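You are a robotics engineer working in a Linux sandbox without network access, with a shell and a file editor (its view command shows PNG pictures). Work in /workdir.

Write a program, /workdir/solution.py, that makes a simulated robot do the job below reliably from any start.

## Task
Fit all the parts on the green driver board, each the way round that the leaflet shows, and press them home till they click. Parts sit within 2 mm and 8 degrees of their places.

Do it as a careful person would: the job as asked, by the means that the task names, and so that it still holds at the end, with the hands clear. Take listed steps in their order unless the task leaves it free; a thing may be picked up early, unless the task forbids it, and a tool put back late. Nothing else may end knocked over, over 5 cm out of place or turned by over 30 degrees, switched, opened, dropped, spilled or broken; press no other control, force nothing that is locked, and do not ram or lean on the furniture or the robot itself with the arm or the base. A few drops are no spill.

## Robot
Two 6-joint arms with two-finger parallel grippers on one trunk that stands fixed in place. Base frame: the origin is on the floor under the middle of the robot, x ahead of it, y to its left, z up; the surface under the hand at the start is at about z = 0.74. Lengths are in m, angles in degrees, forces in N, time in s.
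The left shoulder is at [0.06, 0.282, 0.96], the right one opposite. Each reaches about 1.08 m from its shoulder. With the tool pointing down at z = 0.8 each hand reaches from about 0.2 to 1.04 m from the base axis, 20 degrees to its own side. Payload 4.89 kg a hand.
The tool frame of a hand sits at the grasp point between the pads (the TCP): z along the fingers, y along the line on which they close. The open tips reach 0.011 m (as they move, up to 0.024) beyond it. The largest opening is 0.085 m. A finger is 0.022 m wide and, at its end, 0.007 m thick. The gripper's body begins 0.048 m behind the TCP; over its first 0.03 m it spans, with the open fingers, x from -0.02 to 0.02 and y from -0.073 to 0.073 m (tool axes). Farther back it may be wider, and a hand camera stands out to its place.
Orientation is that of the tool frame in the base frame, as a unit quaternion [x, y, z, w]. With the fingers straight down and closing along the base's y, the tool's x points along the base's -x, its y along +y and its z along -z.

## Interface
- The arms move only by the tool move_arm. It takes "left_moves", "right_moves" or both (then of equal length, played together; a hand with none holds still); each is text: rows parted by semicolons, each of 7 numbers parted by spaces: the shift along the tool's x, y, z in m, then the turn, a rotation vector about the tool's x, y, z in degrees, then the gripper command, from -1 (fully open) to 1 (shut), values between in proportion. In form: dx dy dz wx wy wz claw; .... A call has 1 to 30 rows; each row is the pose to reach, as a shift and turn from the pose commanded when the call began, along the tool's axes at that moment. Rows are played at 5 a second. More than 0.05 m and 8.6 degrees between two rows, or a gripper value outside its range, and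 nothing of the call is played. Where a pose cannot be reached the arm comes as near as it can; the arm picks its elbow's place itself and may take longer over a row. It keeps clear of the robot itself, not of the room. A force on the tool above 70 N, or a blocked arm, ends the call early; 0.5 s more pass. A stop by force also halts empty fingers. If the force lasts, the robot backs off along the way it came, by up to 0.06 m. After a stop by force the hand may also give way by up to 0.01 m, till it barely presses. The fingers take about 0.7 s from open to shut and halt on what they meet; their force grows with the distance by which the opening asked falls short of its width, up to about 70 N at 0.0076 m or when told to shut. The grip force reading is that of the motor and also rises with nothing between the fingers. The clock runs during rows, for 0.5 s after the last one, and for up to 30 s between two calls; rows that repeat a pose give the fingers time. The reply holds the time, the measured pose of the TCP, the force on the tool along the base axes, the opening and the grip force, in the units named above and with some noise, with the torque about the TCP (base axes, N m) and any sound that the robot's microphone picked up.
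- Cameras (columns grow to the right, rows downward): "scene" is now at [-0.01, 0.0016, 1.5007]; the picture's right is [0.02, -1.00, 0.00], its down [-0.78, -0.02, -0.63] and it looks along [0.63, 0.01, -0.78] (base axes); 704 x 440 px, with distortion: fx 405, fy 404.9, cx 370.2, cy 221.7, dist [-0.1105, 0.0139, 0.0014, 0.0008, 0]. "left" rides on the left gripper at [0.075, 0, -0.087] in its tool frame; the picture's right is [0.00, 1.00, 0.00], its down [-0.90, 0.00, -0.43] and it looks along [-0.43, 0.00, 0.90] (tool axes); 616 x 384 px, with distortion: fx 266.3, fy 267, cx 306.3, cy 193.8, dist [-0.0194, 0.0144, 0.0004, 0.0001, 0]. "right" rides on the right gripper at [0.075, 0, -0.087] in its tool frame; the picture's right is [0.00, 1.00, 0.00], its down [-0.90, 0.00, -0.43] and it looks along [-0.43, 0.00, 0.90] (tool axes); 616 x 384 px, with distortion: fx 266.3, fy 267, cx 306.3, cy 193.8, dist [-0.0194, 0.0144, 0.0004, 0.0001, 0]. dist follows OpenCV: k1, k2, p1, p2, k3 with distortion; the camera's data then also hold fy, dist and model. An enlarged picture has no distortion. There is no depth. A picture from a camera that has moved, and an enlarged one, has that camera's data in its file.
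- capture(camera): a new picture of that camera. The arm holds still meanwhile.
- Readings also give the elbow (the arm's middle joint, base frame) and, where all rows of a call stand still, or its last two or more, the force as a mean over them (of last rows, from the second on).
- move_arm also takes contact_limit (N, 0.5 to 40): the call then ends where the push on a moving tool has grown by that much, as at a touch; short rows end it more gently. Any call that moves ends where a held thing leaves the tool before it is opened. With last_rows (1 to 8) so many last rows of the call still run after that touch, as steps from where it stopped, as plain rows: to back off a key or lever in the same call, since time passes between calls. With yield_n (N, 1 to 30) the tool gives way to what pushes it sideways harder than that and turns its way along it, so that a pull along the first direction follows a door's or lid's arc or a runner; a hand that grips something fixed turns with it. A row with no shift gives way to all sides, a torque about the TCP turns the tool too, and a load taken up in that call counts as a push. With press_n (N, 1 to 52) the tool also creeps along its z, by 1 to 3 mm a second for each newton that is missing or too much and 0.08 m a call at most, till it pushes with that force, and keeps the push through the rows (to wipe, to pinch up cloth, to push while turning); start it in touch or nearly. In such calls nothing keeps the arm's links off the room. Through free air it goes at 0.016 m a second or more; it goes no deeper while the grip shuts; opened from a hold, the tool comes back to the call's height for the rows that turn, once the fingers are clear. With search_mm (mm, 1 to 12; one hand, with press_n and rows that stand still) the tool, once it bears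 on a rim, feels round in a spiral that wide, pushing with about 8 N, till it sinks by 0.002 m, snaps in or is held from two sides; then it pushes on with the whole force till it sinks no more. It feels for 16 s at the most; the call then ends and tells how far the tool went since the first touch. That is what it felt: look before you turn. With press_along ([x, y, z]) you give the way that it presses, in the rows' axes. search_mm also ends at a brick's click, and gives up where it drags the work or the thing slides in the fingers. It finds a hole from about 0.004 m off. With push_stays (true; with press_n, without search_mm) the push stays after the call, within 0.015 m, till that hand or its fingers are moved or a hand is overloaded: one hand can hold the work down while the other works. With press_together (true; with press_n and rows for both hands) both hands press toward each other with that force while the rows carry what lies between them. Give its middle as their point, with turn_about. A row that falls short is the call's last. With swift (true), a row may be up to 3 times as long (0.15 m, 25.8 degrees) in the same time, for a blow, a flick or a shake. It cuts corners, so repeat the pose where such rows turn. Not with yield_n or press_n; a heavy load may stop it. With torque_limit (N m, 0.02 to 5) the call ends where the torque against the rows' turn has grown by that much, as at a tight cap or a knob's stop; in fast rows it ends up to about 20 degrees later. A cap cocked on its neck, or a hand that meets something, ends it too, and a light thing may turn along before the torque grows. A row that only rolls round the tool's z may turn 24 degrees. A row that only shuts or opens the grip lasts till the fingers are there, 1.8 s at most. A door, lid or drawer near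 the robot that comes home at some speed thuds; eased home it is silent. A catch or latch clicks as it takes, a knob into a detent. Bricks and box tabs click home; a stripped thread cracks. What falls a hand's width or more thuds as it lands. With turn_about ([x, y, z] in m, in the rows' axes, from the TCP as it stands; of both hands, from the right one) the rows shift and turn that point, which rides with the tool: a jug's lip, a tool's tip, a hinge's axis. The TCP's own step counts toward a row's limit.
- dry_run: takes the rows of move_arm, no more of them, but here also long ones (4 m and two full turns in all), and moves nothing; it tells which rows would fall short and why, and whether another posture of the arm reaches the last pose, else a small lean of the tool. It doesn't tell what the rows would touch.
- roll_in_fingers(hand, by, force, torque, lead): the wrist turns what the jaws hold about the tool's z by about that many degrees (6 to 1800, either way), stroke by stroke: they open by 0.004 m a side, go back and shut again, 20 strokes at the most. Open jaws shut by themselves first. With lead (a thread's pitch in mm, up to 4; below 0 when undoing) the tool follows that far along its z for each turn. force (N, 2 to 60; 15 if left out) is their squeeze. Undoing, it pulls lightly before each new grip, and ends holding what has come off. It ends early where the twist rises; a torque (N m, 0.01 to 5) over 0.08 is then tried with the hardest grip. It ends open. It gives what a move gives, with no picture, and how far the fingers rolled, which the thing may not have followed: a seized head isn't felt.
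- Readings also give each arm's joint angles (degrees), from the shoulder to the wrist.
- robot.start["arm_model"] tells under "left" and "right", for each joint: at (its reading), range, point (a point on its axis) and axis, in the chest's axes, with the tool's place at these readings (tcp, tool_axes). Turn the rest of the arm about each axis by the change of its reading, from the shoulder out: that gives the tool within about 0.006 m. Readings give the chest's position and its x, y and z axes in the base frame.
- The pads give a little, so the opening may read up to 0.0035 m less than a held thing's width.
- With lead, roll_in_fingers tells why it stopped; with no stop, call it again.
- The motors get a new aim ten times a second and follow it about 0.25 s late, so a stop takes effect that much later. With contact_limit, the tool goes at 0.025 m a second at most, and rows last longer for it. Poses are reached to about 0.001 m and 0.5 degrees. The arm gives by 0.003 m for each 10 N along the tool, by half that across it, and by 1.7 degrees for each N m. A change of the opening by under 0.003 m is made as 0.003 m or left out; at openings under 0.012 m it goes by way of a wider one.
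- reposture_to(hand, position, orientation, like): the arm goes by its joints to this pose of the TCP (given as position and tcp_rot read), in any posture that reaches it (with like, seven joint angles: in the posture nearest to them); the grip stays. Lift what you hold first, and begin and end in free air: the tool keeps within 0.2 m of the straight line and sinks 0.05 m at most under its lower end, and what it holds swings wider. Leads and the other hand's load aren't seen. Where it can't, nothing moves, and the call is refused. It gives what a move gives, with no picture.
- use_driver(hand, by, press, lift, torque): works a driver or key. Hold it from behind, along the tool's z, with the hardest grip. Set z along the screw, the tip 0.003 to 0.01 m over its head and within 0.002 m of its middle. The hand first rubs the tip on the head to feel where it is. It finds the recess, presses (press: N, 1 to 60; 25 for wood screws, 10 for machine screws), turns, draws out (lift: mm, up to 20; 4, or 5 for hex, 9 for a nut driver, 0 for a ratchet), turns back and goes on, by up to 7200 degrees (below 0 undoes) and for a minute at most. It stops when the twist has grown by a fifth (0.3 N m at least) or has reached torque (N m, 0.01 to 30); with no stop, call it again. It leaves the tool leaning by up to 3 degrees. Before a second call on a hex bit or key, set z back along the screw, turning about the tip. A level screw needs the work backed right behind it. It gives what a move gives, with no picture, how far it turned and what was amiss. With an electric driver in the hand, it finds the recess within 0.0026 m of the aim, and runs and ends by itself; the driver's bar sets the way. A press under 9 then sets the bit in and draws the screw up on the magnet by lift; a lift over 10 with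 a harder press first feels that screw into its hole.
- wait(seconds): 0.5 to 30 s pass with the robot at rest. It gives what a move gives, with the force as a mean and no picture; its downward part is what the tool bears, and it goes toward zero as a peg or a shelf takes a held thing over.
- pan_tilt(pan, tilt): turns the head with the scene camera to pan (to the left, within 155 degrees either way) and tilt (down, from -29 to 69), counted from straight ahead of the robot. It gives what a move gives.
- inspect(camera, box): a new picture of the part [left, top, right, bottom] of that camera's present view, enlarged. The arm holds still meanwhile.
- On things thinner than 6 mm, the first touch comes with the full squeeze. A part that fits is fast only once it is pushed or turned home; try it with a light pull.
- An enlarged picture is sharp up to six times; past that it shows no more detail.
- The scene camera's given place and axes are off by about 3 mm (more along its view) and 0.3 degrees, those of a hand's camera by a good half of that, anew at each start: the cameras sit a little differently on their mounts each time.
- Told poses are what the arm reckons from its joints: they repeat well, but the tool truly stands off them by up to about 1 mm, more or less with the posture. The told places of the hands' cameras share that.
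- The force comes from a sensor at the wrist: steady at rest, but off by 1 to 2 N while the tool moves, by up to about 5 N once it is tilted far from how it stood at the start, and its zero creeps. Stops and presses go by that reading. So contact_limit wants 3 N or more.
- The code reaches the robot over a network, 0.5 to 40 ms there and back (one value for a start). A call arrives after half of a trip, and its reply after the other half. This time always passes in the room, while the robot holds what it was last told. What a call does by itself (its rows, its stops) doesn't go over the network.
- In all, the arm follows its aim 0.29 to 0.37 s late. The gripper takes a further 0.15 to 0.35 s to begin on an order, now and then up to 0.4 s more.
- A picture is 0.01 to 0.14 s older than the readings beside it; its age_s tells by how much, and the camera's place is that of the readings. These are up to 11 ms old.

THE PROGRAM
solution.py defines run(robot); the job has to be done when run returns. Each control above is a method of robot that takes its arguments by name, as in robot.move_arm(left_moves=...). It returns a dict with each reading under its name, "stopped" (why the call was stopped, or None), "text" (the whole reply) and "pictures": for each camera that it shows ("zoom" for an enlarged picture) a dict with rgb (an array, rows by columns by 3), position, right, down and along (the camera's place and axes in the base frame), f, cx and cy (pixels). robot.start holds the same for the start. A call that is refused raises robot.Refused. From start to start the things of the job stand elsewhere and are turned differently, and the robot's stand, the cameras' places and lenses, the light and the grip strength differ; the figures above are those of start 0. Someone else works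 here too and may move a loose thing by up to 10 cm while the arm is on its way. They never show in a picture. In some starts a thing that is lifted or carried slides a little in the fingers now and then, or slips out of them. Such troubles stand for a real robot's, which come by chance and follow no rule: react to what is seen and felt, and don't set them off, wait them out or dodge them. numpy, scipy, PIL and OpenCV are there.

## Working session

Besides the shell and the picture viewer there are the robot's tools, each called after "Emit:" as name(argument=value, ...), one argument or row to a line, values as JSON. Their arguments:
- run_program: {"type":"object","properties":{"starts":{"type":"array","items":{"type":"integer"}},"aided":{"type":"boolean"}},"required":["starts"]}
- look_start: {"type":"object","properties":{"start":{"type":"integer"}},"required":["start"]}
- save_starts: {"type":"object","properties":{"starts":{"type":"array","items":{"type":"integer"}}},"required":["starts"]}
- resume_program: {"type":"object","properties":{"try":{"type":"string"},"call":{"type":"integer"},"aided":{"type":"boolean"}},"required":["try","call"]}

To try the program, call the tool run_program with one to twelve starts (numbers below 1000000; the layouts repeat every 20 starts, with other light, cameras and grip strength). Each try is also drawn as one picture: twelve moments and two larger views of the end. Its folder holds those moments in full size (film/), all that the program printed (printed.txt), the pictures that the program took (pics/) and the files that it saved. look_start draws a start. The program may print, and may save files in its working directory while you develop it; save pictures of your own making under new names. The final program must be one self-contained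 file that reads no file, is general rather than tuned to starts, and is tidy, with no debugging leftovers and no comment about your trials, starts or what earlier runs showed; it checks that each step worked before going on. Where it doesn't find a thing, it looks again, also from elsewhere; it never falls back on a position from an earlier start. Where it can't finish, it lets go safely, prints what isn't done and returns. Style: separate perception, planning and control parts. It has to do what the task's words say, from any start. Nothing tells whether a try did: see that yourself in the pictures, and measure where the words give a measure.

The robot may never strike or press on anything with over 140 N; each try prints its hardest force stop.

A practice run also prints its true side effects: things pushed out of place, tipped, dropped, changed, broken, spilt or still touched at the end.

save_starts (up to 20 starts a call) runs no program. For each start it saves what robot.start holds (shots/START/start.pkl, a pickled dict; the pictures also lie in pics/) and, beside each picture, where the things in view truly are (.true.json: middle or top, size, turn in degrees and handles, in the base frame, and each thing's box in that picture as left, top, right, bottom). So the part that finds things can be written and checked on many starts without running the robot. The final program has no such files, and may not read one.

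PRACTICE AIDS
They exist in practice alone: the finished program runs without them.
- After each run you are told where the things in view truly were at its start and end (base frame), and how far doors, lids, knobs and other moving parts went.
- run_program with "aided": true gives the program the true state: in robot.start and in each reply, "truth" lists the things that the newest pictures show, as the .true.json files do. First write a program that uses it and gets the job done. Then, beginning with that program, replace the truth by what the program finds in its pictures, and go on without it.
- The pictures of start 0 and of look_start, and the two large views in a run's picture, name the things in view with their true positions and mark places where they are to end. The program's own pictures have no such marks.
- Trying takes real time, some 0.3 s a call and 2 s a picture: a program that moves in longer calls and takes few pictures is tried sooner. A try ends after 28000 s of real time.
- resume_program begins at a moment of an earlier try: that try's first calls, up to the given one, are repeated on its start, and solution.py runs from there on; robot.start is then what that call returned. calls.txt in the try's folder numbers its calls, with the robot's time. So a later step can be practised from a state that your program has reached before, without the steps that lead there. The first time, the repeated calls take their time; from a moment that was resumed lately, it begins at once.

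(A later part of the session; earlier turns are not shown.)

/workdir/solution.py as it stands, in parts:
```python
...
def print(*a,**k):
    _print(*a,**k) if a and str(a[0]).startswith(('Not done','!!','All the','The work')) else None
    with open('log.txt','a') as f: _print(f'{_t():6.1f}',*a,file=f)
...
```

```bash
cd /workdir; wc -l src/*; cat src/h_job.py
```

```text
    98 src/a_geometry.py
    75 src/b_shapes.py
   182 src/c_models.py
   366 src/d_vision.py
   287 src/e_scene.py
   509 src/f_planning.py
   121 src/g_control.py
   430 src/h_job.py
  2068 total


# ======================================================================================
# The job
# ======================================================================================

PARKING = {"left": upright_tool(370, 500, 1100), "right": upright_tool(370, -370, 1100)}
FINGER_BOXES = ((130, 215, 250, 290), (365, 215, 485, 290))  # where a camera sees its open fingertips
CLEAR_BOX = (143, 20, 473, 226)                              # where it sees past them
SURVEY_SHIFTS = ((0, 0, 0), (-50, 30, 40), (10, 110, 20), (-30, -110, 20))
MOVES_PER_PART = 14
RIGHT_DOWN = 2  # a part that is seen this near its seat after a full press is home


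class Job:
    """What is known of the table, and the steps of the work."""

    def __init__(self, robot):
        self.arms = {side: Arm(robot, side) for side in ("left", "right")}
        self.chains = {side: Chain(robot.start, side) for side in self.arms}
        self.mat = self.board = None
        self.things = []  # the loose things, those last handled first
        self.fitted = []
        self.pressed = set()  # the seats at which the fingertips have pressed of late
        self.out = set(self.arms)

    # ---- Getting about

    def terrain(self, without=None, filled=()):
        things = [thing for thing in self.things if thing is not without]
        return Terrain(self.mat, self.board, [*self.fitted, *filled], things)

    def travel(self, arm, pose, load=None):
        """Move a hand over everything to a pose.  Returns whether it got there; if it cannot, plans shun that pose."""
        def miss():
            return np.linalg.norm(arm.pose[:3, 3] - pose[:3, 3])

        chain = self.chains[arm.side]
        stopped = arm.play(route(chain, self.terrain(), arm.pose, pose, max(arm.gap, arm.opening), load))
        if not stopped and miss() > 2:
            stopped = arm.go(pose)
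        if stopped and load is not None:  # The load may have slipped out, which is no fault of the pose.
            return False
        if stopped or miss() > 3:
            chain.barred.append(pose)
            return False
        return True

    def park(self, side):
        if side in self.out:
            self.travel(self.arms[side], PARKING[side])
            self.out.remove(side)

    def use(self, side):
        """An arm, with the other one out of its way."""
        for other in self.out - {side}:
            self.park(other)
        self.out.add(side)
        return self.arms[side]

    def hover(self, offset):
        """Bring both hands, open and side by side, high over a place that is given from the mat's middle."""
        for side in sorted(self.arms, key=lambda side: side not in self.out):
            arm = self.arms[side]
            arm.opening = 85
            self.out.add(side)
            self.travel(arm, upright_tool(*self.mat[:3, 3] + offset + (0, 175 * self.chains[side].outward, 290)))

    # ---- Getting ready

    def set_up(self):
        """Find the board and the loose things, and gauge both arms.  Returns whether the board was found."""
        for x in (600, 720, 480):
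            views = {}
            for side, arm in self.arms.items():
                arm.go(upright_tool(x, 150 * self.chains[side].outward, 1120))
                views[side] = arm.enlarge((0, 0, *arm.lens[2]))
            board = find_board(list(views.values()))
            if board is not None:
                break
        else:
            return False
        for side, arm in self.arms.items():
            arm.white = white_balance(views[side], board)
        self.mat = self.board = levelled(board, TABLE_HEIGHT)
        self.survey()
        tables = [self.gauge(side) for side in ("right", "left")]
        self.mat = self.board = levelled(self.board, np.mean(tables))
        return True

    def gauge(self, side):
        """Find how a camera truly sits on its hand.  Returns the table's height by touch."""
        arm, chain = self.use(side), self.chains[side]
        places = free_places(self.terrain())
        places = sorted(places, key=lambda place: np.linalg.norm(place[:2] - (400, 100 * chain.outward)))
        fixes = []
        for place in places[:3] or [self.board[:3, 3] - 220 * X]:
            self.travel(arm, upright_tool(*place + 45 * Z))
            views = [arm.enlarge(box, ()) for box in FINGER_BOXES]
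            fixes.append((*find_camera_fix(views, arm.pose), arm.pose, views))
            if fixes[-1][0] > 0.6:
                break
        _, fix, tool, finger_views = max(fixes, key=lambda fix: fix[0])

        arm.set_opening(0)
        arm.lower(upright_tool(*arm.pose[:2, 3], self.board[2, 3] + tip_reach(0) - 8))
        table = arm.pose[2, 3] - tip_reach(0)
        arm.rise(20)
        table = table if abs(table - TABLE_HEIGHT) < 6 else TABLE_HEIGHT

        arm.opening = 85
        centre, views = apply(self.board, SOCKET_TOP * Z), []
        for roll in (-120, 0, 120):
            self.travel(arm, chain.tool(centre + 95 * Z, -Z, roll) @ shift(-15, 0, 0))
            views.append(arm.look(centre, 230))
        arm.camera_fix, board = calibrate(fix, tool, finger_views, levelled(self.board, table), views)
        self.mat = self.board = levelled(board, table)
        return table

    # ---- Finding things

    def backdrop(self):
        stands = [stand.moved(inverse(self.board) @ self.mat) for stand in STANDS]
        return board_shape(self.fitted, [BASE_PLATE, *stands]), self.board

    def on_board(self, thing):
        return np.all(np.abs(apply(inverse(self.board), thing.middle)[:2]) < BASE_PLATE.bounds[1, :2] + 8)

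    def survey(self, offset=(0, 0, 0)):
        """Look the table over from above.  Things that have not moved keep what is known of them."""
        views = []
        for ahead in (30, -195):
            self.hover(ahead * X + offset)
            views += [arm.enlarge(CLEAR_BOX) for arm in self.arms.values()]
        known = [thing for thing in self.things if thing.posed]
        strays = [thing for thing in known if self.on_board(thing)]
        found = [next((old for old in known if old.distance(new) < 7), new)
                 for new in find_things(views, self.mat, self.board)
                 if all(new.distance(stray) > 18 for stray in strays)]
        self.things = list(dict.fromkeys(strays + found))

    def look_for(self, kind, offset=(0, 0, 0)):
        """Look the table over, and the board for a part of a kind that may have fallen on it."""
        self.survey(offset)
        arm = self.use("left" if self.board[1, 3] + offset[1] > 0 else "right")
        self.travel(arm, upright_tool(*self.board[:3, 3] + (15, offset[1] / 4, 185)))
        for stray in find_strays(arm.enlarge(CLEAR_BOX, backdrop=self.backdrop()), self.board, kind.colour)[:4]:
            if all(stray.distance(thing) > 14 for thing in self.things):
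                self.things.insert(0, stray)
                if self.examine(stray) and stray.kind is kind:
                    return

    def look_for_board(self, arm):
        """Find the board anew from high above, for it may have been moved."""
        for offset in SURVEY_SHIFTS:
            self.travel(arm, upright_tool(*self.mat[:3, 3] + offset + (-60, 0, 330)))
            board = find_board([arm.enlarge((0, 0, *arm.lens[2]))], self.fitted)
            if board is not None:
                self.board = levelled(board, self.mat[2, 3])
                return

    def examine(self, thing, kinds=None):
        """Look at a thing closely from two sides.  It is forgotten if it is no loose part."""
        middle = thing.middle
        plan = viewpoints(self.chains, {side: arm.mount for side, arm in self.arms.items()}, self.terrain(), middle)
        if plan:
            arm, chain = self.use(plan[0]), self.chains[plan[0]]
            arm.opening = VIEWING_GAP
            views = []
            for tool in sorted(plan[1], key=lambda tool: abs(chain.roll(tool) - chain.roll(arm.pose))):
                self.travel(arm, tool)
                views.append(arm.look(middle, 1.6 * max(thing.length, 20) + 40, backdrop=self.backdrop()))
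            kinds = kinds or [kind for kind in KINDS if kind.colour == thing.colour and thing.kind in (None, kind)]
            kind, pose, quality = recognise(kinds, views, middle, self.mat)
            part = Thing.part(kind, settled(kind, pose, self.mat))
            others = [other.middle for other in self.things if other.posed and other is not thing]
            others += [apply(self.board @ seat.pose, seat.kind.shape.middle) for seat in self.fitted]
            if quality > kind.least_fit and all(np.linalg.norm(part.middle - other) > 7 for other in others):
                thing.become(kind, part.pose)
                return True
        self.things.remove(thing)
        return False

    def find(self, kind, passed):
        """A loose part of a kind, with its pose and those of its neighbours known; None if none is seen."""
        def rank(thing):
            """What lies on the board comes first, then what is known, then what has about the right size."""
            length = np.linalg.norm((kind.shape.high - kind.shape.low)[:2])
            return -2 if self.on_board(thing) else -1 if thing.kind else abs(thing.length - length)

        for offset in (None, *SURVEY_SHIFTS):
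            if offset:
                self.look_for(kind, offset)
            any_colour = offset is SURVEY_SHIFTS[-1]
            candidates = [thing for thing in self.things if thing not in passed and thing.kind in (None, kind)
                          and (any_colour or thing.colour == kind.colour)]
            for thing in sorted(candidates, key=rank):
                if (thing.posed or self.examine(thing, KINDS if any_colour else None)) and thing.kind is kind:
                    for other in list(self.things):
                        if not other.posed and other.distance(thing) < 22 + other.length:
                            self.examine(other)
                    return thing
                if offset is None and thing not in self.things:  # It is gone from where it was seen: look afresh.
                    break
            if passed:
                break
        return None

    # ---- Handling parts

    def take(self, thing, move):
        """Grip a part.  Returns its pose in the tool's frame, or None."""
        kind, arm = thing.kind, self.use(move.side)
        arm.opening = move.width + FINGER_PLAY
        way = way_out(thing.pose @ move.grip)
        if not self.travel(arm, shift(28 * way) @ thing.pose @ move.grip):
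            return None
        pose = confirm(kind, thing.pose, arm.look(thing.middle, 30 + 2 * kind.shape.radius))
        if pose is None:
            self.things.remove(thing)
            self.look_for(kind)
            return None

        tool = pose @ move.grip
        tips = apply(tool, tip_points(round(arm.opening)))
        feel = 1.5 if (tips[:, 2] - floor_at(self.mat, tips)).min() < 1.6 else 0  # For a thin part, feel for the floor.
        if arm.lower(shift(-feel * way) @ tool, way) < feel + 2:
            held = inverse(move.grip)
            held[[0, 2], 3] = (inverse(arm.pose) @ pose)[[0, 2], 3]
            arm.set_opening(0)
            if arm.holds(move):
                self.things.remove(thing)
                return held
            arm.set_opening(move.width + FINGER_PLAY)
        arm.rise(30, way)
        thing.pose = None
        return None

    def push(self, thing, move):
        """Slide a part along with the shut fingers."""
        arm, tool = self.use(move.side), thing.pose @ move.grip
        arm.opening = 0
        if self.travel(arm, shift(28 * Z) @ tool):
            if arm.lower(shift(-1.5 * Z) @ tool) < 3.5:
                start = shift(0.5 * Z) @ arm.pose
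                end = move.target @ inverse(thing.pose) @ start
                arm.play([start] + straight(start, end, 4), contact_limit=8)
                thing.become(thing.kind, shift((arm.pose - start)[:2, 3], 0) @ thing.pose)
            arm.rise(30)
        thing.pose = None

    def carry(self, arm, kind, move, held, height):
        """Bring a held part to a height over its target.  Returns its pose in the hand as seen there, or None.

        A part that does not get there, or that has turned in the fingers, is put down to be taken anew.
        """
        tool = shift(height * Z) @ move.target @ inverse(held)
        arrived = self.travel(arm, shift(18 * Z) @ tool, apply(held, kind.shape.corners))
        if arrived and not arm.play(straight(arm.pose, tool, 5) + [tool], contact_limit=10):
            seen = self.see_held(arm, kind, held) if move.exact else held
            if np.linalg.norm(turn_between(held, seen)) < 9:
                return seen
        if arm.gap < 3:
            self.look_for(kind)
        else:
            self.put_down(arm, kind, move, held)
        return None

    def see_held(self, arm, kind, held):
        view = arm.look(apply(arm.pose @ held, kind.shape.middle), 4 * kind.shape.radius, ())
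        seen, quality = find_in_hand(kind, held, arm.pose, view)
        return seen if quality > 0.2 else held

    def let_go(self, arm, kind, held):
        """Open the fingers and draw them off.  Returns the part as it was left."""
        thing = Thing.part(kind, arm.pose @ held)
        arm.set_opening(max(arm.gap, 6) + FINGER_PLAY)
        arm.rise(26, way_out(arm.pose))
        self.things.insert(0, thing)
        return thing

    def set_down(self, arm, kind, move, held):
        """Rest a held part on the table or the mat."""
        held = self.carry(arm, kind, move, held, 12)
        if held is None:
            return
        short = arm.lower(shift(-4 * Z) @ move.target @ inverse(held)) - 4
        thing = self.let_go(arm, kind, held)
        sure = move.exact and abs(short) < 2.5 and thing.pose[2, 2] > 0.99
        thing.become(kind, settled(kind, at_rest(kind, thing.pose), self.mat))
        if not sure:
            thing.pose = None

    def put_down(self, arm, kind, move, held):
        """Be rid of a held part: on a free place if one can be reached, else on whatever is under it."""
        arm.rise(15)
        aside = plan_put_down(self.chains, self.terrain(), kind, move, arm.pose, held)
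        if aside:
            self.travel(arm, shift(30 * Z) @ aside.target @ inverse(held), apply(held, kind.shape.corners))
        drop = apply(arm.pose @ held, kind.shape.corners)[:, 2].min() - self.board[2, 3] + 3
        arm.lower(shift(-drop * Z) @ arm.pose)
        self.things.remove(self.let_go(arm, kind, held))
        self.look_for(kind)

    def insert(self, arm, seat, move, held):
        """Bring a held part into its socket and push it home; failing that, put it down."""
        kind = seat.kind
        way_round = inverse(self.board @ shift(PROUD * Z) @ seat.pose) @ move.target
        held = self.carry(arm, kind, move, held, kind.entry + 4)
        if held is None:
            return
        for attempt in range(3):
            if attempt:
                arm.rise(6)
                held = self.see_held(arm, kind, held)
            covers = arm.fingers() + [apply(arm.pose @ held, kind.shape.points)]
            view = arm.look(apply(self.board, seat.pose[:3, 3]), 130, covers)
            board, quality = refine_board(self.board, self.fitted, view)
            if quality < 0.25:
                self.look_for_board(arm)
                break
            self.board = levelled(board, self.mat[2, 3])
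            tool = self.board @ seat.pose @ way_round @ inverse(held)
            arm.clicked = False
            if arm.lower(tool, force=5) < kind.entry + 2.5 and arm.gap > 3:
                if attempt and not arm.clicked:
                    arm.feel_round(2 + attempt)
                arm.press(tool[2, 3], kind.entry)
            if arm.clicked or arm.gap < 3 or arm.pose[2, 3] - tool[2, 3] < kind.entry - 2:
                self.things.remove(self.let_go(arm, kind, held))
                if not self.press_home(seat, arm.side, arm.clicked):
                    self.look_for(kind)
                return
        self.put_down(arm, kind, move, held)

    def press_home(self, seat, side, clicked=False, seen_down=False):
        """Press a part in its socket with the shut fingertips till it has clicked and is right down.

        Returns whether it is home, and notes it if so.  A part can click while it still stands proud, so it is
        pressed even if it has clicked before.
        """
        plan = plan_press(self.chains, self.terrain(filled=[seat]), seat, side)
        self.pressed.add(seat)
        if plan:
            arm, tool = self.use(plan[0]), plan[1]
            arm.rise(10)
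            arm.opening, arm.clicked = 0, clicked
            if self.travel(arm, shift((seat.kind.entry + 16) * Z) @ tool):
                in_socket = -3 < arm.lower(shift(-4 * Z) @ tool, force=4) - 4 < seat.kind.entry + 1
                if in_socket:
                    arm.press(tool[2, 3], 0.4)
                clicked = in_socket and arm.clicked
                arm.rise(20)
        if clicked or seen_down:
            self.fitted.append(seat)
        return seat in self.fitted

    def press_in_place(self, thing):
        """Press a part that is found in a socket.  Returns whether it was pressed.

        One that a press has left cocked or proud is to be drawn out and fitted anew.  One that is right down must
        never be gripped, for a pull on it would lift the board.
        """
        for seat in SEATS:
            proud = proud_of(self.board, seat, thing.pose) if seat.kind is thing.kind else np.inf
            if proud < (RIGHT_DOWN if seat in self.pressed else seat.kind.entry + 1.5):
                self.things.remove(thing)
                if not self.press_home(seat, min(self.out), seen_down=proud < RIGHT_DOWN):
                    self.look_for(seat.kind)
                return True
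        return False

    def fit(self, seat):
        """Fit a part at a seat, by as many moves as it takes."""
        kind, history, passed = seat.kind, [], []
        self.pressed.clear()
        for chain in self.chains.values():
            chain.barred.clear()
        for _ in range(MOVES_PER_PART):
            if seat in self.fitted or (thing := self.find(kind, passed)) is None:
                return
            if self.press_in_place(thing):
                continue
            shunned = made_in_vain(history, kind, thing.pose)
            move = plan_move(self.chains, self.terrain(thing), kind, thing.pose, seat, shunned)
            if move is None:
                passed.append(thing)
                continue
            history.append((thing.pose, move))
            if move.width == 0:
                self.push(thing, move)
            elif (held := self.take(thing, move)) is None:
                continue
            elif move.seats:
                self.insert(self.arms[move.side], seat, move, held)
            else:
                self.set_down(self.arms[move.side], kind, move, held)

    def work(self):
        """Fit the parts in the leaflet's order, and go back to any that failed."""
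        for seat in SEATS:
            self.fit(seat)
        for seat in SEATS:
            if seat not in self.fitted:
                self.things = []
                self.look_for(seat.kind)
                self.fit(seat)

    def stand_down(self):
        """Rest whatever a hand still holds on what is under it, and draw both hands clear."""
        for arm in self.arms.values():
            if arm.opening == 0 and arm.gap > 3:
                arm.lower(shift((self.mat[2, 3] - arm.pose[2, 3]) * Z) @ arm.pose)
                arm.set_opening(arm.gap + FINGER_PLAY)
                arm.rise(40, way_out(arm.pose))
        self.hover((30, 0, 40))


def run(robot):
    job = Job(robot)
    if not job.set_up():
        print("Not done: the driver board was not found.")
        return
    try:
        job.work()
    except (robot.Refused, ValueError, cv2.error) as error:
        print(f"The work broke off: {error}")
    job.stand_down()
    missing = [f"{seat.kind.name} ({seat.label})" for seat in SEATS if seat not in job.fitted]
    print("Not done: " + ", ".join(missing) + "." if missing else "All the parts are home.")
```

```bash
cd /workdir; python dev/lg.py 31_99 | tail -8 | fold -w 220; ls runs | tail -12; cat src/g_control.py
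```

```text
216 things 13 D148,-77 R214,-13 G177,25 D201,-201 Y-246,-19 O147,29 R242,57 B-56,-206 G-155,112 B-249,103 B-214,128 G289,102 R21,114 d007
221 strays [(-69,-42,51)] d008
226 rec controller q 0.64 at [-67,-42.7,39.3] off [-0.6,-1.8,3.3] up [-0.14,0.01,0.99] d009 4.5 |proud 5.51 |lower [-0.02,-0.01,6.35] [-0.1,-1.1,0.7] touch |b [0,0,6] [-1,0,7] |b [0,0,5.8] [-4,1,17] |b [0.1,0,5.6] [-4,1,
26] |b [0.1,0.1,5.6] [-6,0,33] |b [0,0.1,5.5] [-6,0,42] |b [0,0.1,5.5] [-4,1,46] |b [0,0,5.5] [-6,1,53] |b [-0.1,0,5.5] [-4,1,55] |b [-0.1,0,5.5] [-2,1,59] |b [-0.1,0.1,5.5] [-2,-1,61] |b [-0.1,0.1,5.6] [8,-6,21] |b [-1.
8,0.3,6] [4,-2,8] |b [-2.2,0.5,6] [3,-3,6] |press_home False
263 things 13 D148,-78 R214,-13 D201,-200 G177,24 Y-246,-19 O147,29 R242,58 B-56,-207 G-154,112 B-249,102 B-214,129 G288,102 R21,113 d010
267 strays [(-69,-42,52)] d011
273 rec controller q 0.7 at [-67.1,-42.4,39.1] off [-0.3,-1.8,3.1] up [-0.14,0.01,0.99] d012 4.0 |proud 5.27
273 PLAN controller CONTROLLER (left,seat,w,45,,8,0,cam,0,up,[0,0,1],to,[569,123,772],c0.42) 0.6 |cf ([0.03,0.26,0],[0,0,-0.2]),0.76) d013 |lower [0.69,0.19,0.37] [0,-0.9,0.8] |op 0 45.2 |ih ([-0.05,0,0],[0,0,0]) 0.62 d0
14 |board ([-3.64,-0.97,0],[0,0,0.6]) 0.81 d015 |lower [0.13,0.21,5.88] [0.5,-0.8,0.4] touch |b [0.1,0.2,6] [-2,0,8] |b [0.2,0.2,5.1] [0,0,13] |b [0.1,0.1,4] [-3,-1,22] |b [0.1,0.1,2.5] [-6,2,30] |heard snap |b [-0.3,0,-
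1] [-3,-1,32] |b [-0.3,0,-1] [6,-4,10] |b [-0.3,0,-1] [4,-1,4] |b [-0.3,0,-0.9] [3,-1,2] |op 51.2 51.7 |lower [-0.35,-0.08,3.25] [0.3,-0.6,1] touch |press_home True clicked before
310 == FIT controller CONTROLLER True call 112 MB 239
025_start95
026_start95
027_start95
028_start95
029_start117
029_start208
029_start313
029_start96
029_start98
029_start99
030_start99
031_start99


# ======================================================================================
# Control
# ======================================================================================

def camera_pose(picture):
    pose = frame(picture["right"], picture["down"], picture["along"], np.array(picture["position"]) * 1000)
    pose[:3, :3] = Rotation.from_matrix(pose[:3, :3]).as_matrix()
    return pose


def upright_tool(x, y, z):
    return frame(-X, Y, -Z, (x, y, z))


GIVE = np.array([0.15, 0.15, 0.3])  # mm by which an arm gives for each newton, along the tool's axes
# Steps of a push, in N, each with a wiggle in mm that frees pins which have wedged in a socket's mouth.
PRESSES = ((10, 0), (20, 0), (29, 0), (38, 0), (44, 1.5), (50, 0), (54, 1.5), (58, 0), (58, 2), (64, 0))


class Arm:
    """One arm with its gripper and its camera."""

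    def __init__(self, robot, side):
        self.robot, self.side = robot, side
        self.camera_fix, self.white = np.eye(4), np.ones(3, np.float32)
        self.opening, self.clicked = 85, False
        self.read(robot.start)
        picture = robot.start["pictures"][side]
        self.mount = inverse(self.pose) @ camera_pose(picture)
        self.lens = picture["f"], np.array([picture["cx"], picture["cy"]]), np.array(picture["rgb"].shape[1::-1])

    def read(self, reply):
        self.pose = shift(np.array(reply[f"{self.side}_position"]) * 1000)
        self.pose[:3, :3] = Rotation.from_quat(reply[f"{self.side}_tcp_rot"]).as_matrix()
        self.gap = reply[f"{self.side}_finger_gap"] * 1000
        self.force = np.array(reply[f"{self.side}_wrist_force"])
        self.clicked |= any(sound in str(reply.get("heard")) for sound in ("snap", "click"))

    def play(self, poses, **options):
        """Go through the poses, one a row.  Returns why the arm stopped early, or None."""
        claw = np.clip(1 - self.opening / 42.5, -1, 1)
        for first in range(0, len(poses), 30):
            start = poses[first - 1] if first else self.pose
            rows = [(*(inverse(start) @ pose)[:3, 3] / 1000, *turn_between(start, pose), claw)
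                    for pose in poses[first:first + 30]]
            text = "; ".join(" ".join(f"{value:.5f}" for value in row) for row in rows)
            try:
                reply = self.robot.move_arm(**{f"{self.side}_moves": text}, **options)
            except self.robot.Refused as refusal:
                return str(refusal) or "refused"
            self.read(reply)
            if reply["stopped"]:
                return reply["stopped"]
        return None

    def go(self, pose):
        return self.play(straight(self.pose, pose) + [pose])

    def rise(self, height, way=Z):
        return self.go(shift(height * way) @ self.pose)

    def lower(self, pose, way=Z, force=3):
        """Line up over a pose and go down to it gently.  Returns how far short of it something stopped the hand."""
        def height():
            return (self.pose[:3, 3] - pose[:3, 3]) @ way

        top, near = (shift(distance * way) @ pose for distance in (height(), min(height(), 7)))
        self.play(straight(self.pose, top, 5, 3) + [top] + straight(top, near, 5) + straight(near, pose, 1.5) + [pose],
                  contact_limit=force)
        return height()

    def bear(self, force, wiggle=0):
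        """Move the arm's aim by as much as should bring the force on the tool to this one, and wiggle it sideways."""
        axes = self.pose[:3, :3]
        aim = shift(axes @ (GIVE * (axes.T @ (self.force - force)))) @ self.pose
        return self.play([aim] + ([shift(wiggle * way) @ aim for way in (-X, X, Y, -Y, 0 * X)] if wiggle else []))

    def press(self, home, play):
        """Push straight down, harder and harder, and then ease off.

        The push ends once there has been a click and the tool is within some play of a height, or is well past it.
        """
        rest = self.force
        for force, wiggle in PRESSES:
            if self.pose[2, 3] - home < (play if self.clicked else -3) or self.bear(rest + force * Z, wiggle):
                break
        for _ in range(3):
            if np.linalg.norm(self.force - rest) > 4:
                self.bear(rest + Z)

    def feel_round(self, width):
        """Press lightly and feel in a spiral for an opening."""
        self.play([self.pose] * 8, press_n=10, press_along=list(self.pose[:3, :3].T @ -Z), search_mm=width)

    def set_opening(self, opening):
        self.opening = opening
        self.play([self.pose])

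    def holds(self, move):
        """Whether the fingers are shut on something as wide as a move expects."""
        return (move.width - 1.1 if move.exact else 3) < self.gap < move.width + 1.6

    def fingers(self):
        return [apply(self.pose, solid.corners) for solid in finger_solids(self.gap)]

    def look(self, point, width, covers=None, backdrop=None):
        """An enlarged picture round a point, that many mm wide there."""
        f, centre, size = self.lens
        local = apply(inverse(self.pose @ self.mount), point)
        half = np.clip(width / 2 * f / local[2], 52, size[0] / 2) * size / size[0]
        middle = np.clip(centre + f * local[:2] / local[2], half, size - half)
        return self.enlarge(np.hstack([middle - half, middle + half]), covers, backdrop)

    def enlarge(self, box, covers=None, backdrop=None):
        """A picture of a box of the camera's view.  Unless told otherwise, the fingers count as covering it."""
        picture = self.robot.inspect(camera=self.side, box=[int(round(edge)) for edge in box])["pictures"]["zoom"]
        rgb = cv2.GaussianBlur(picture["rgb"].astype(np.float32) * self.white, (0, 0), 0.7)
        return Layer(rgb, self.pose @ self.mount @ self.camera_fix, picture["f"], (picture["cx"], picture["cy"]),
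                     self.fingers() if covers is None else covers, backdrop)
```

```bash
cd /workdir; cat dev/lg.py; cat dev/x9.py; cat runs/031*/calls.txt | cut -c1-200 | tail -40
```

```text
import sys,re
d=sys.argv[1]; a=float(sys.argv[2]) if len(sys.argv)>2 else 0; b=float(sys.argv[3]) if len(sys.argv)>3 else 1e9
brief=len(sys.argv)>4
import glob
d=glob.glob('/workdir/runs/%03d_start%s'%(int(d.split('_')[0]),d.split('_')[1]))[0]
last=None; out=[]
for l in open(d+'/log.txt'):
    m=re.match(r' *([\d.]+) (.*)',l)
    if not m: out.append('\n'+l.rstrip()); continue
    t=float(m[1]); s=m[2]
    if not a<=t<=b: continue
    if 'it sank and bears' in s: continue
    s=re.sub(r"\{'the \w+ tool went since the first touch': \[.*\]\}",'',s)
    s=re.sub(r"stopped in row \d+ \(\w+ hand\): ",'',s)
    s=s.replace("'",'').replace(', ',',').replace('-0.0,','0,').replace('-0.0]','0]').replace('.0,',',').replace('.0]',']').replace('recognise','rec').replace('opening','op').replace('confirm','cf').replace('in hand','ih').replace('lean,','').replace('cost,','c').replace('((','(')
    if s.startswith('  op'): s='  '+' '.join(s.split()[:3])
    if s.startswith('things'): s=s if not brief else ' '.join(s.split()[:2]+s.split()[-1:])
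    if brief and s.startswith(('  board','  ih')): continue
    s=s[:200]
    if s.startswith('  '): out.append(' |'+s.strip())
    else: out.append('\n%d %s'%(t,s))
print(''.join(out))
def run(robot0):
    import pickle
    robot=_Robot(robot0); st=dict(robot0.start); st['pictures']={}
    for s in ('left','right'): st['pictures'][s]=robot0.capture(camera=s)['pictures'][s]
    if 'arm_model' not in st: st['arm_model']=pickle.load(open('/workdir/shots/19/start.pkl','rb'))['arm_model']
    robot.start=st
    job=Job(robot)
    for a in job.arms.values(): a.opening=a.gap; a.rise(60) if a.pose[2,3]<950 else None; a.opening=85
    side=min(job.arms,key=lambda s:job.arms[s].pose[2,3]); job.arms[side].rise(200)
    job.arms[side].go(upright_tool(600,150*job.chains[side].outward,1120))
    job.set_up(); job.look_for(CONTROLLER)
    _wrap('proud_of',lambda r,t,b,seat,pose:r<99 and print('  proud',_r(r,2)))
    job.fit(SEATS[0]); job.stand_down()
161 256.4 s move_arm
162 259.1 s move_arm
163 259.1 s inspect
164 259.2 s inspect
165 261.1 s move_arm
166 263.1 s move_arm
167 263.1 s inspect
168 263.1 s inspect
169 265.6 s move_arm
170 267.9 s move_arm
171 268.0 s inspect
172 269.7 s move_arm
173 269.7 s inspect
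174 273.0 s move_arm
175 273.1 s inspect
176 281.7 s move_arm
177 281.7 s inspect
178 285.1 s move_arm
179 287.1 s move_arm
180 288.8 s move_arm
181 290.5 s move_arm
182 290.5 s inspect
183 290.7 s inspect
184 292.9 s move_arm
185 293.7 s move_arm
186 294.6 s move_arm
187 295.5 s move_arm
188 296.4 s move_arm
189 298.2 s move_arm
190 299.1 s move_arm
191 300.0 s move_arm
192 300.9 s move_arm
193 302.2 s move_arm
194 303.2 s move_arm
195 304.4 s move_arm
196 306.2 s move_arm
197 309.1 s move_arm
198 310.2 s move_arm
199 312.5 s move_arm
200 315.3 s move_arm
```

```bash
cd /workdir; python dev/lg.py 30_99 0 200 | head -12 | fold -w 220
```

```text
  File "/workdir/dev/lg.py", line 7, in <module>
    for l in open(d+'/log.txt'):
             ~~~~^^^^^^^^^^^^^^
FileNotFoundError: [Errno 2] No such file or directory: '/workdir/runs/030_start99/log.txt'
```

```bash
cd /workdir; cat dev/dbg.py; cat dev/build.py; grep -n "def proud_of" -A22 src/f_planning.py; grep -n "def plan_press" -A28 src/f_planning.py
```

```text
import time as _time, pickle as _pickle, functools as _ft
_N=[0]; _JOB=[None]; _T0=_time.time()
_NOW=[0]; _CALLS=[0]
def _t(): return _NOW[0]
_print=print
def print(*a,**k):
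    _print(*a,**k) if a and str(a[0]).startswith(('Not done','!!','All the','The work')) else None
    with open('log.txt','a') as f: _print(f'{_t():6.1f}',*a,file=f)
def _pack(v): return dict(rgb=np.clip(v.rgb,0,255).astype(np.uint8),camera=v.camera,f=v.f,centre=v.centre,covers=v.covers,fitted=[SEATS.index(x) for x in _JOB[0].fitted],board=_JOB[0].board,mat=_JOB[0].mat,bd=v.backdrop is not None)
def _save(tag,shape,pose,views,**extra):
    _N[0]+=1; ims=[]
    for v in views:
        im=v.rgb[:,:,::-1]; im=np.clip(255*(im/max(np.percentile(im,99.5),100))**0.8,0,255).astype(np.uint8).copy()
        o=outline_points(shape,pose,v,True) if pose is not None else None
        if o is not None:
            for p in o[1]: cv2.circle(im,(int(p[0]*16),int(p[1]*16)),14,(255,0,255),-1,cv2.LINE_AA,4)
        ims.append(cv2.resize(im,(616,385)))
    name=f'd{_N[0]:03d}_{tag}'.replace(' ','')
    cv2.imwrite(name+'.jpg',np.hstack(ims)); _pickle.dump(dict(views=[_pack(v) for v in views],pose=pose,**extra),open(name+'.pkl','wb')); return name[:4]
def _r(x,n=1): return np.round(x,n).tolist()
def _diff(a,b,m=np.zeros(3)): return _r(apply(b,m)-apply(a,m),2),_r(a[:3,:3]@turn_between(a,b))
def _wrap(name,after,owner=None):
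    old=getattr(owner,name) if owner else globals()[name]
    @_ft.wraps(old)
    def new(*a,**k):
        t=_time.process_time(); r=old(*a,**k); after(r,_time.process_time()-t,*a,**k); return r
    setattr(owner,name,new) if owner else globals().__setitem__(name,new)
_wrap('__init__',lambda r,t,s,robot:_JOB.__setitem__(0,s),Job)
_wrap('find_board',lambda r,t,views,*a:print('board',None if r is None else _r(r[:3,3]),_save('board',board_shape([]),r,views),_r(t)))
_wrap('find_camera_fix',lambda r,t,views,tool:print('fix',_r(r[0],2),_r(r[1][:3,3],2),_save('fix',Shape(pad_solids(85.1)),views[0].camera@inverse(r[1])@inverse(views[0].camera)@tool,views,tool=tool)))
_wrap('gauge',lambda r,t,s,side:print('table',side,_r(r,2)),Job)
_wrap('find_things',lambda r,t,views,board,*a:print('things',len(r),' '.join('PDBRGOY'[x.colour]+'%.0f,%.0f'%tuple(apply(inverse(board),x.middle)[:2]) for x in r),_save('survey',None,None,views,board=board)))
_wrap('recognise',lambda r,t,kinds,views,guess,mat:print('recognise',r[0].name,'q',_r(r[2],2),'at',_r(apply(inverse(_JOB[0].board)@r[1],r[0].shape.middle)),'off',_r(apply(r[1],r[0].shape.middle)-guess),'up',_r(r[1][2,:3],2),_save('rec_'+r[0].name,r[0].shape,r[1],views,guess=guess,kind=r[0].name),_r(t)))
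def _c(r,t,kind,pose,view): print('  confirm',None if r is None else (_diff(pose,r,kind.shape.middle),_r(rate_pose(kind.shape,r,[view])[1],2)),_save('conf_'+kind.name,kind.shape,pose if r is None else r,[view],prior=pose,kind=kind.name))
_wrap('confirm',_c)
_wrap('find_in_hand',lambda r,t,kind,held,tool,view:print('  in hand',_diff(held,r[0],kind.shape.middle),_r(r[1],2),_save('held_'+kind.name,kind.shape,tool@r[0],[view],held=held,tool=tool,kind=kind.name)))
_wrap('refine_board',lambda r,t,board,fitted,view:print('  board',_diff(board,r[0],apply(inverse(board),view.on_level(view.size/2,776))),_r(r[1],2),_save('reg',board_shape(fitted),r[0],[view],prior=board,fitted=[SEATS.index(s) for s in fitted])))
def _p(r,t,chains,terrain,kind,pose,seat,*a):
    print('PLAN',kind.name,seat.label,None if r is None else (r.side,'seat' if r.seats else 'table','w',_r(r.width),'' if r.exact else 'LOOSE','lean',_r(lean_of(pose@r.grip),0),_r(lean_of(r.target@r.grip),0),'cam',_r((pose@r.grip)[2,0],1),'up',_r(r.target[2,:3],2),'to',_r(r.target[:3,3],0),'cost',_r(r.cost,2)),_r(t))
_wrap('plan_move',_p)
def _rd(r,t,s,reply):
    s.reply=reply; s.force=np.array(reply[s.side+'_wrist_force']); _NOW[0]=reply['time_s']
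    if _NOW[0]>2300: raise RuntimeError('time cap')
    if reply.get('heard'): print('  heard',reply['heard'])
_wrap('read',_rd,Arm)
def _pl(r,t,s,poses,**o):
    if r and ('contact_limit' not in o or 'left the tool' in r or 'passed its limit' in r): print('  STOP',s.side,r[:230])
    extra={k:v for k,v in s.reply.items() if not k.startswith(('left','right','chest','head','pict','text','time','stopped','truth','stops so','hardest','heard'))}
    if 'press_n' in o: print('  press',o['press_n'],o.get('search_mm',''),_r(s.pose[:3,3]-_LAST[0][:3,3],2),_r(s.force),_r(s.gap),extra or '')
    elif extra: print('  reply',extra)
_wrap('play',_pl,Arm)
_LAST=[None]
def _lo(r,t,s,pose,*a,**k): _LAST[0]=pose; print('  lower',_r(s.pose[:3,3]-pose[:3,3],2),_r(s.force),'touch' if s.reply['stopped'] else '')
_wrap('lower',_lo,Arm)
_wrap('bear',lambda r,t,s,f,*a:print('  b',_r(s.pose[:3,3]-_LAST[0][:3,3]),_r(s.force,0)),Arm)
_wrap('push',lambda r,t,s,th,m:print('  PUSH'),Job)
_wrap('set_opening',lambda r,t,s,o:print('  opening',_r(o),_r(s.gap),s.reply[s.side+'_gripper_force'],_r(s.force)),Arm)
_wrap('travel',lambda r,t,s,arm,pose,*a,**k:r or print('  travel failed',arm.side,_r(pose[:3,3],0),_diff(pose,arm.pose),arm.reply[arm.side+'_joint angles']),Job)
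_wrap('calibrate',lambda r,t,fix,tool,fv,board,bv:print('calibrate',_r(r[0][:3,3],2),_r(turn_between(np.eye(4),r[0]),2),'board',_r(r[1][:3,3],2),_save('cal',board_shape([]),r[1],[v.corrected(r[0]) for v in bv])))
_wrap('find_strays',lambda r,t,view,board,colour:print('strays',[(*_r(apply(inverse(board),x.middle)[:2],0),round(x.length)) for x in r],_save('strays',None,None,[view],colour=colour)))
_wrap('fit',lambda r,t,s,seat:print('== FIT',seat.kind.name,seat.label,seat in s.fitted,'call',_CALLS[0],'MB',__import__('resource').getrusage(0).ru_maxrss//1024),Job)
_wrap('press_home',lambda r,t,s,*a,**k:print('  press_home',r,'clicked before' if a[2:] and a[2] else ''),Job)
_wrap('put_down',lambda r,t,s,*a:print('  PUT DOWN'),Job)
class _Robot:
    def __init__(s,r): s._r=r
    def __getattr__(s,n):
        if n in ('move_arm','inspect'): _CALLS[0]+=1
        return getattr(s._r,n)
_run0=run
def run(robot): _run0(_Robot(robot))
import glob,sys
parts=[open(f).read() for f in sorted(glob.glob('/workdir/src/[a-z]_*.py'))]
for f in sys.argv[1:]: parts.append('\n\n'+open(f).read())
if len(sys.argv)>1: parts.append('''
_run=run
def run(robot):
    try: _run(robot)
    except Exception:
        import traceback; print('CRASH',traceback.format_exc()); print('!! crash',traceback.format_exc()[-200:])
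''')
open('/workdir/solution.py','w').write(''.join(parts))
436:def proud_of(board, seat, pose):
437-    """How far a part's highest corner stands over where it belongs, if it is in line with its socket; else infinity."""
438-    home, corners = board @ seat.pose, seat.kind.shape.corners
439-    off = inverse(home) @ pose
440-    if np.linalg.norm(off[:2, 3]) > 2.5 or askew(seat.kind, home, pose) > 12:
441-        return np.inf
442-    return (apply(off, corners) - corners)[:, 2].max()
443-
444-
445-def made_in_vain(history, kind, pose):
446-    """Of some (pose, move) pairs, the moves that began with a part lying just as it does now."""
447-    return [replace(move, grip=inverse(pose) @ before @ move.grip) for before, move in history
448-            if alike(kind, before[None], pose)[0]]
449-
450-
451-def way_out(tool):
452-    """The steepest direction in which the pads slide along what they are round."""
453-    return unit(Z - tool[2, 1] * tool[:3, 1])
454-
455-
456-PART_HEIGHT = 29  # a part that has been put down unseen stands no higher over the table
457-VIEWING_GAP = 50
458-
420:def plan_press(chains, terrain, seat, side):
421-    """An arm, that side's if it can, and the pose of its shut fingertips on a part that is home; or None."""
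422-    crown = terrain.board @ seat.pose @ shift(seat.kind.crown)
423-    tools = np.array([crown @ turn(Z, heading) @ frame(-X, Y, -Z) @ shift(0, 0, -tip_reach(0))
424-                      for heading in range(0, 360, 90)])
425-    options = [(cost + abs(chain.roll(tool)) / 500 + 2 * (name != side), name, tool) for name, chain in chains.items()
426-               for cost, tool in zip(pose_costs(chain, terrain, shift(0.7 * Z) @ tools, 0), tools)]
427-    cost, side, tool = min(options, key=lambda option: option[0])
428-    return (side, tool) if cost < np.inf else None
429-
430-
431-def askew(kind, pose, other):
432-    """The angle between two poses of a part, short of the turns that leave it the same."""
433-    return min(np.linalg.norm(turn_between(pose @ same, other)) for same in kind.symmetries)
434-
435-
436-def proud_of(board, seat, pose):
437-    """How far a part's highest corner stands over where it belongs, if it is in line with its socket; else infinity."""
438-    home, corners = board @ seat.pose, seat.kind.shape.corners
439-    off = inverse(home) @ pose
440-    if np.linalg.norm(off[:2, 3]) > 2.5 or askew(seat.kind, home, pose) > 12:
441-        return np.inf
442-    return (apply(off, corners) - corners)[:, 2].max()
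443-
444-
445-def made_in_vain(history, kind, pose):
446-    """Of some (pose, move) pairs, the moves that began with a part lying just as it does now."""
447-    return [replace(move, grip=inverse(pose) @ before @ move.grip) for before, move in history
448-            if alike(kind, before[None], pose)[0]]
```

```bash
cd /workdir/dev && python build.py && cd .. && awk 'length>120' solution.py | wc -l; python -c "import solution; print('ok')"; md5sum solution.py; wc solution.py; cp solution.py dev/final_candidate2.py; cp -r src src_v8; grep -n -i -E "start [0-9]|run [0-9]|trial|debug|TODO|truth|open\(" solution.py | head; head -30 solution.py; rm -rf __pycache__
```

```text
0
ok
2f91fae68cc391aea212c84c35f5d285  solution.py
  2068  12661 100475 solution.py
"""Fit all the parts on the driver board, in the leaflet's order, and press each home.

Lengths are in mm and angles in degrees; only the Arm class talks metres to the robot.
A pose is a 4 x 4 matrix.  The board's frame has x to the right and y away as the leaflet
shows it, and z up from the table.  A part's frame is parallel to it when the part is fitted,
with z = 0 at the tips of its pins.
"""
import itertools
from dataclasses import dataclass, replace
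from functools import cache, cached_property

import cv2
import numpy as np
from scipy.linalg import block_diag
from scipy.spatial.transform import Rotation

cv2.setNumThreads(1)


# ======================================================================================
# Geometry
# ======================================================================================

X, Y, Z = np.eye(3)


def turn(axis, degrees):
    """Pose that turns about an axis through the origin."""
    pose = np.eye(4)
    pose[:3, :3] = cv2.Rodrigues(unit(axis) * np.radians(degrees))[0]
```

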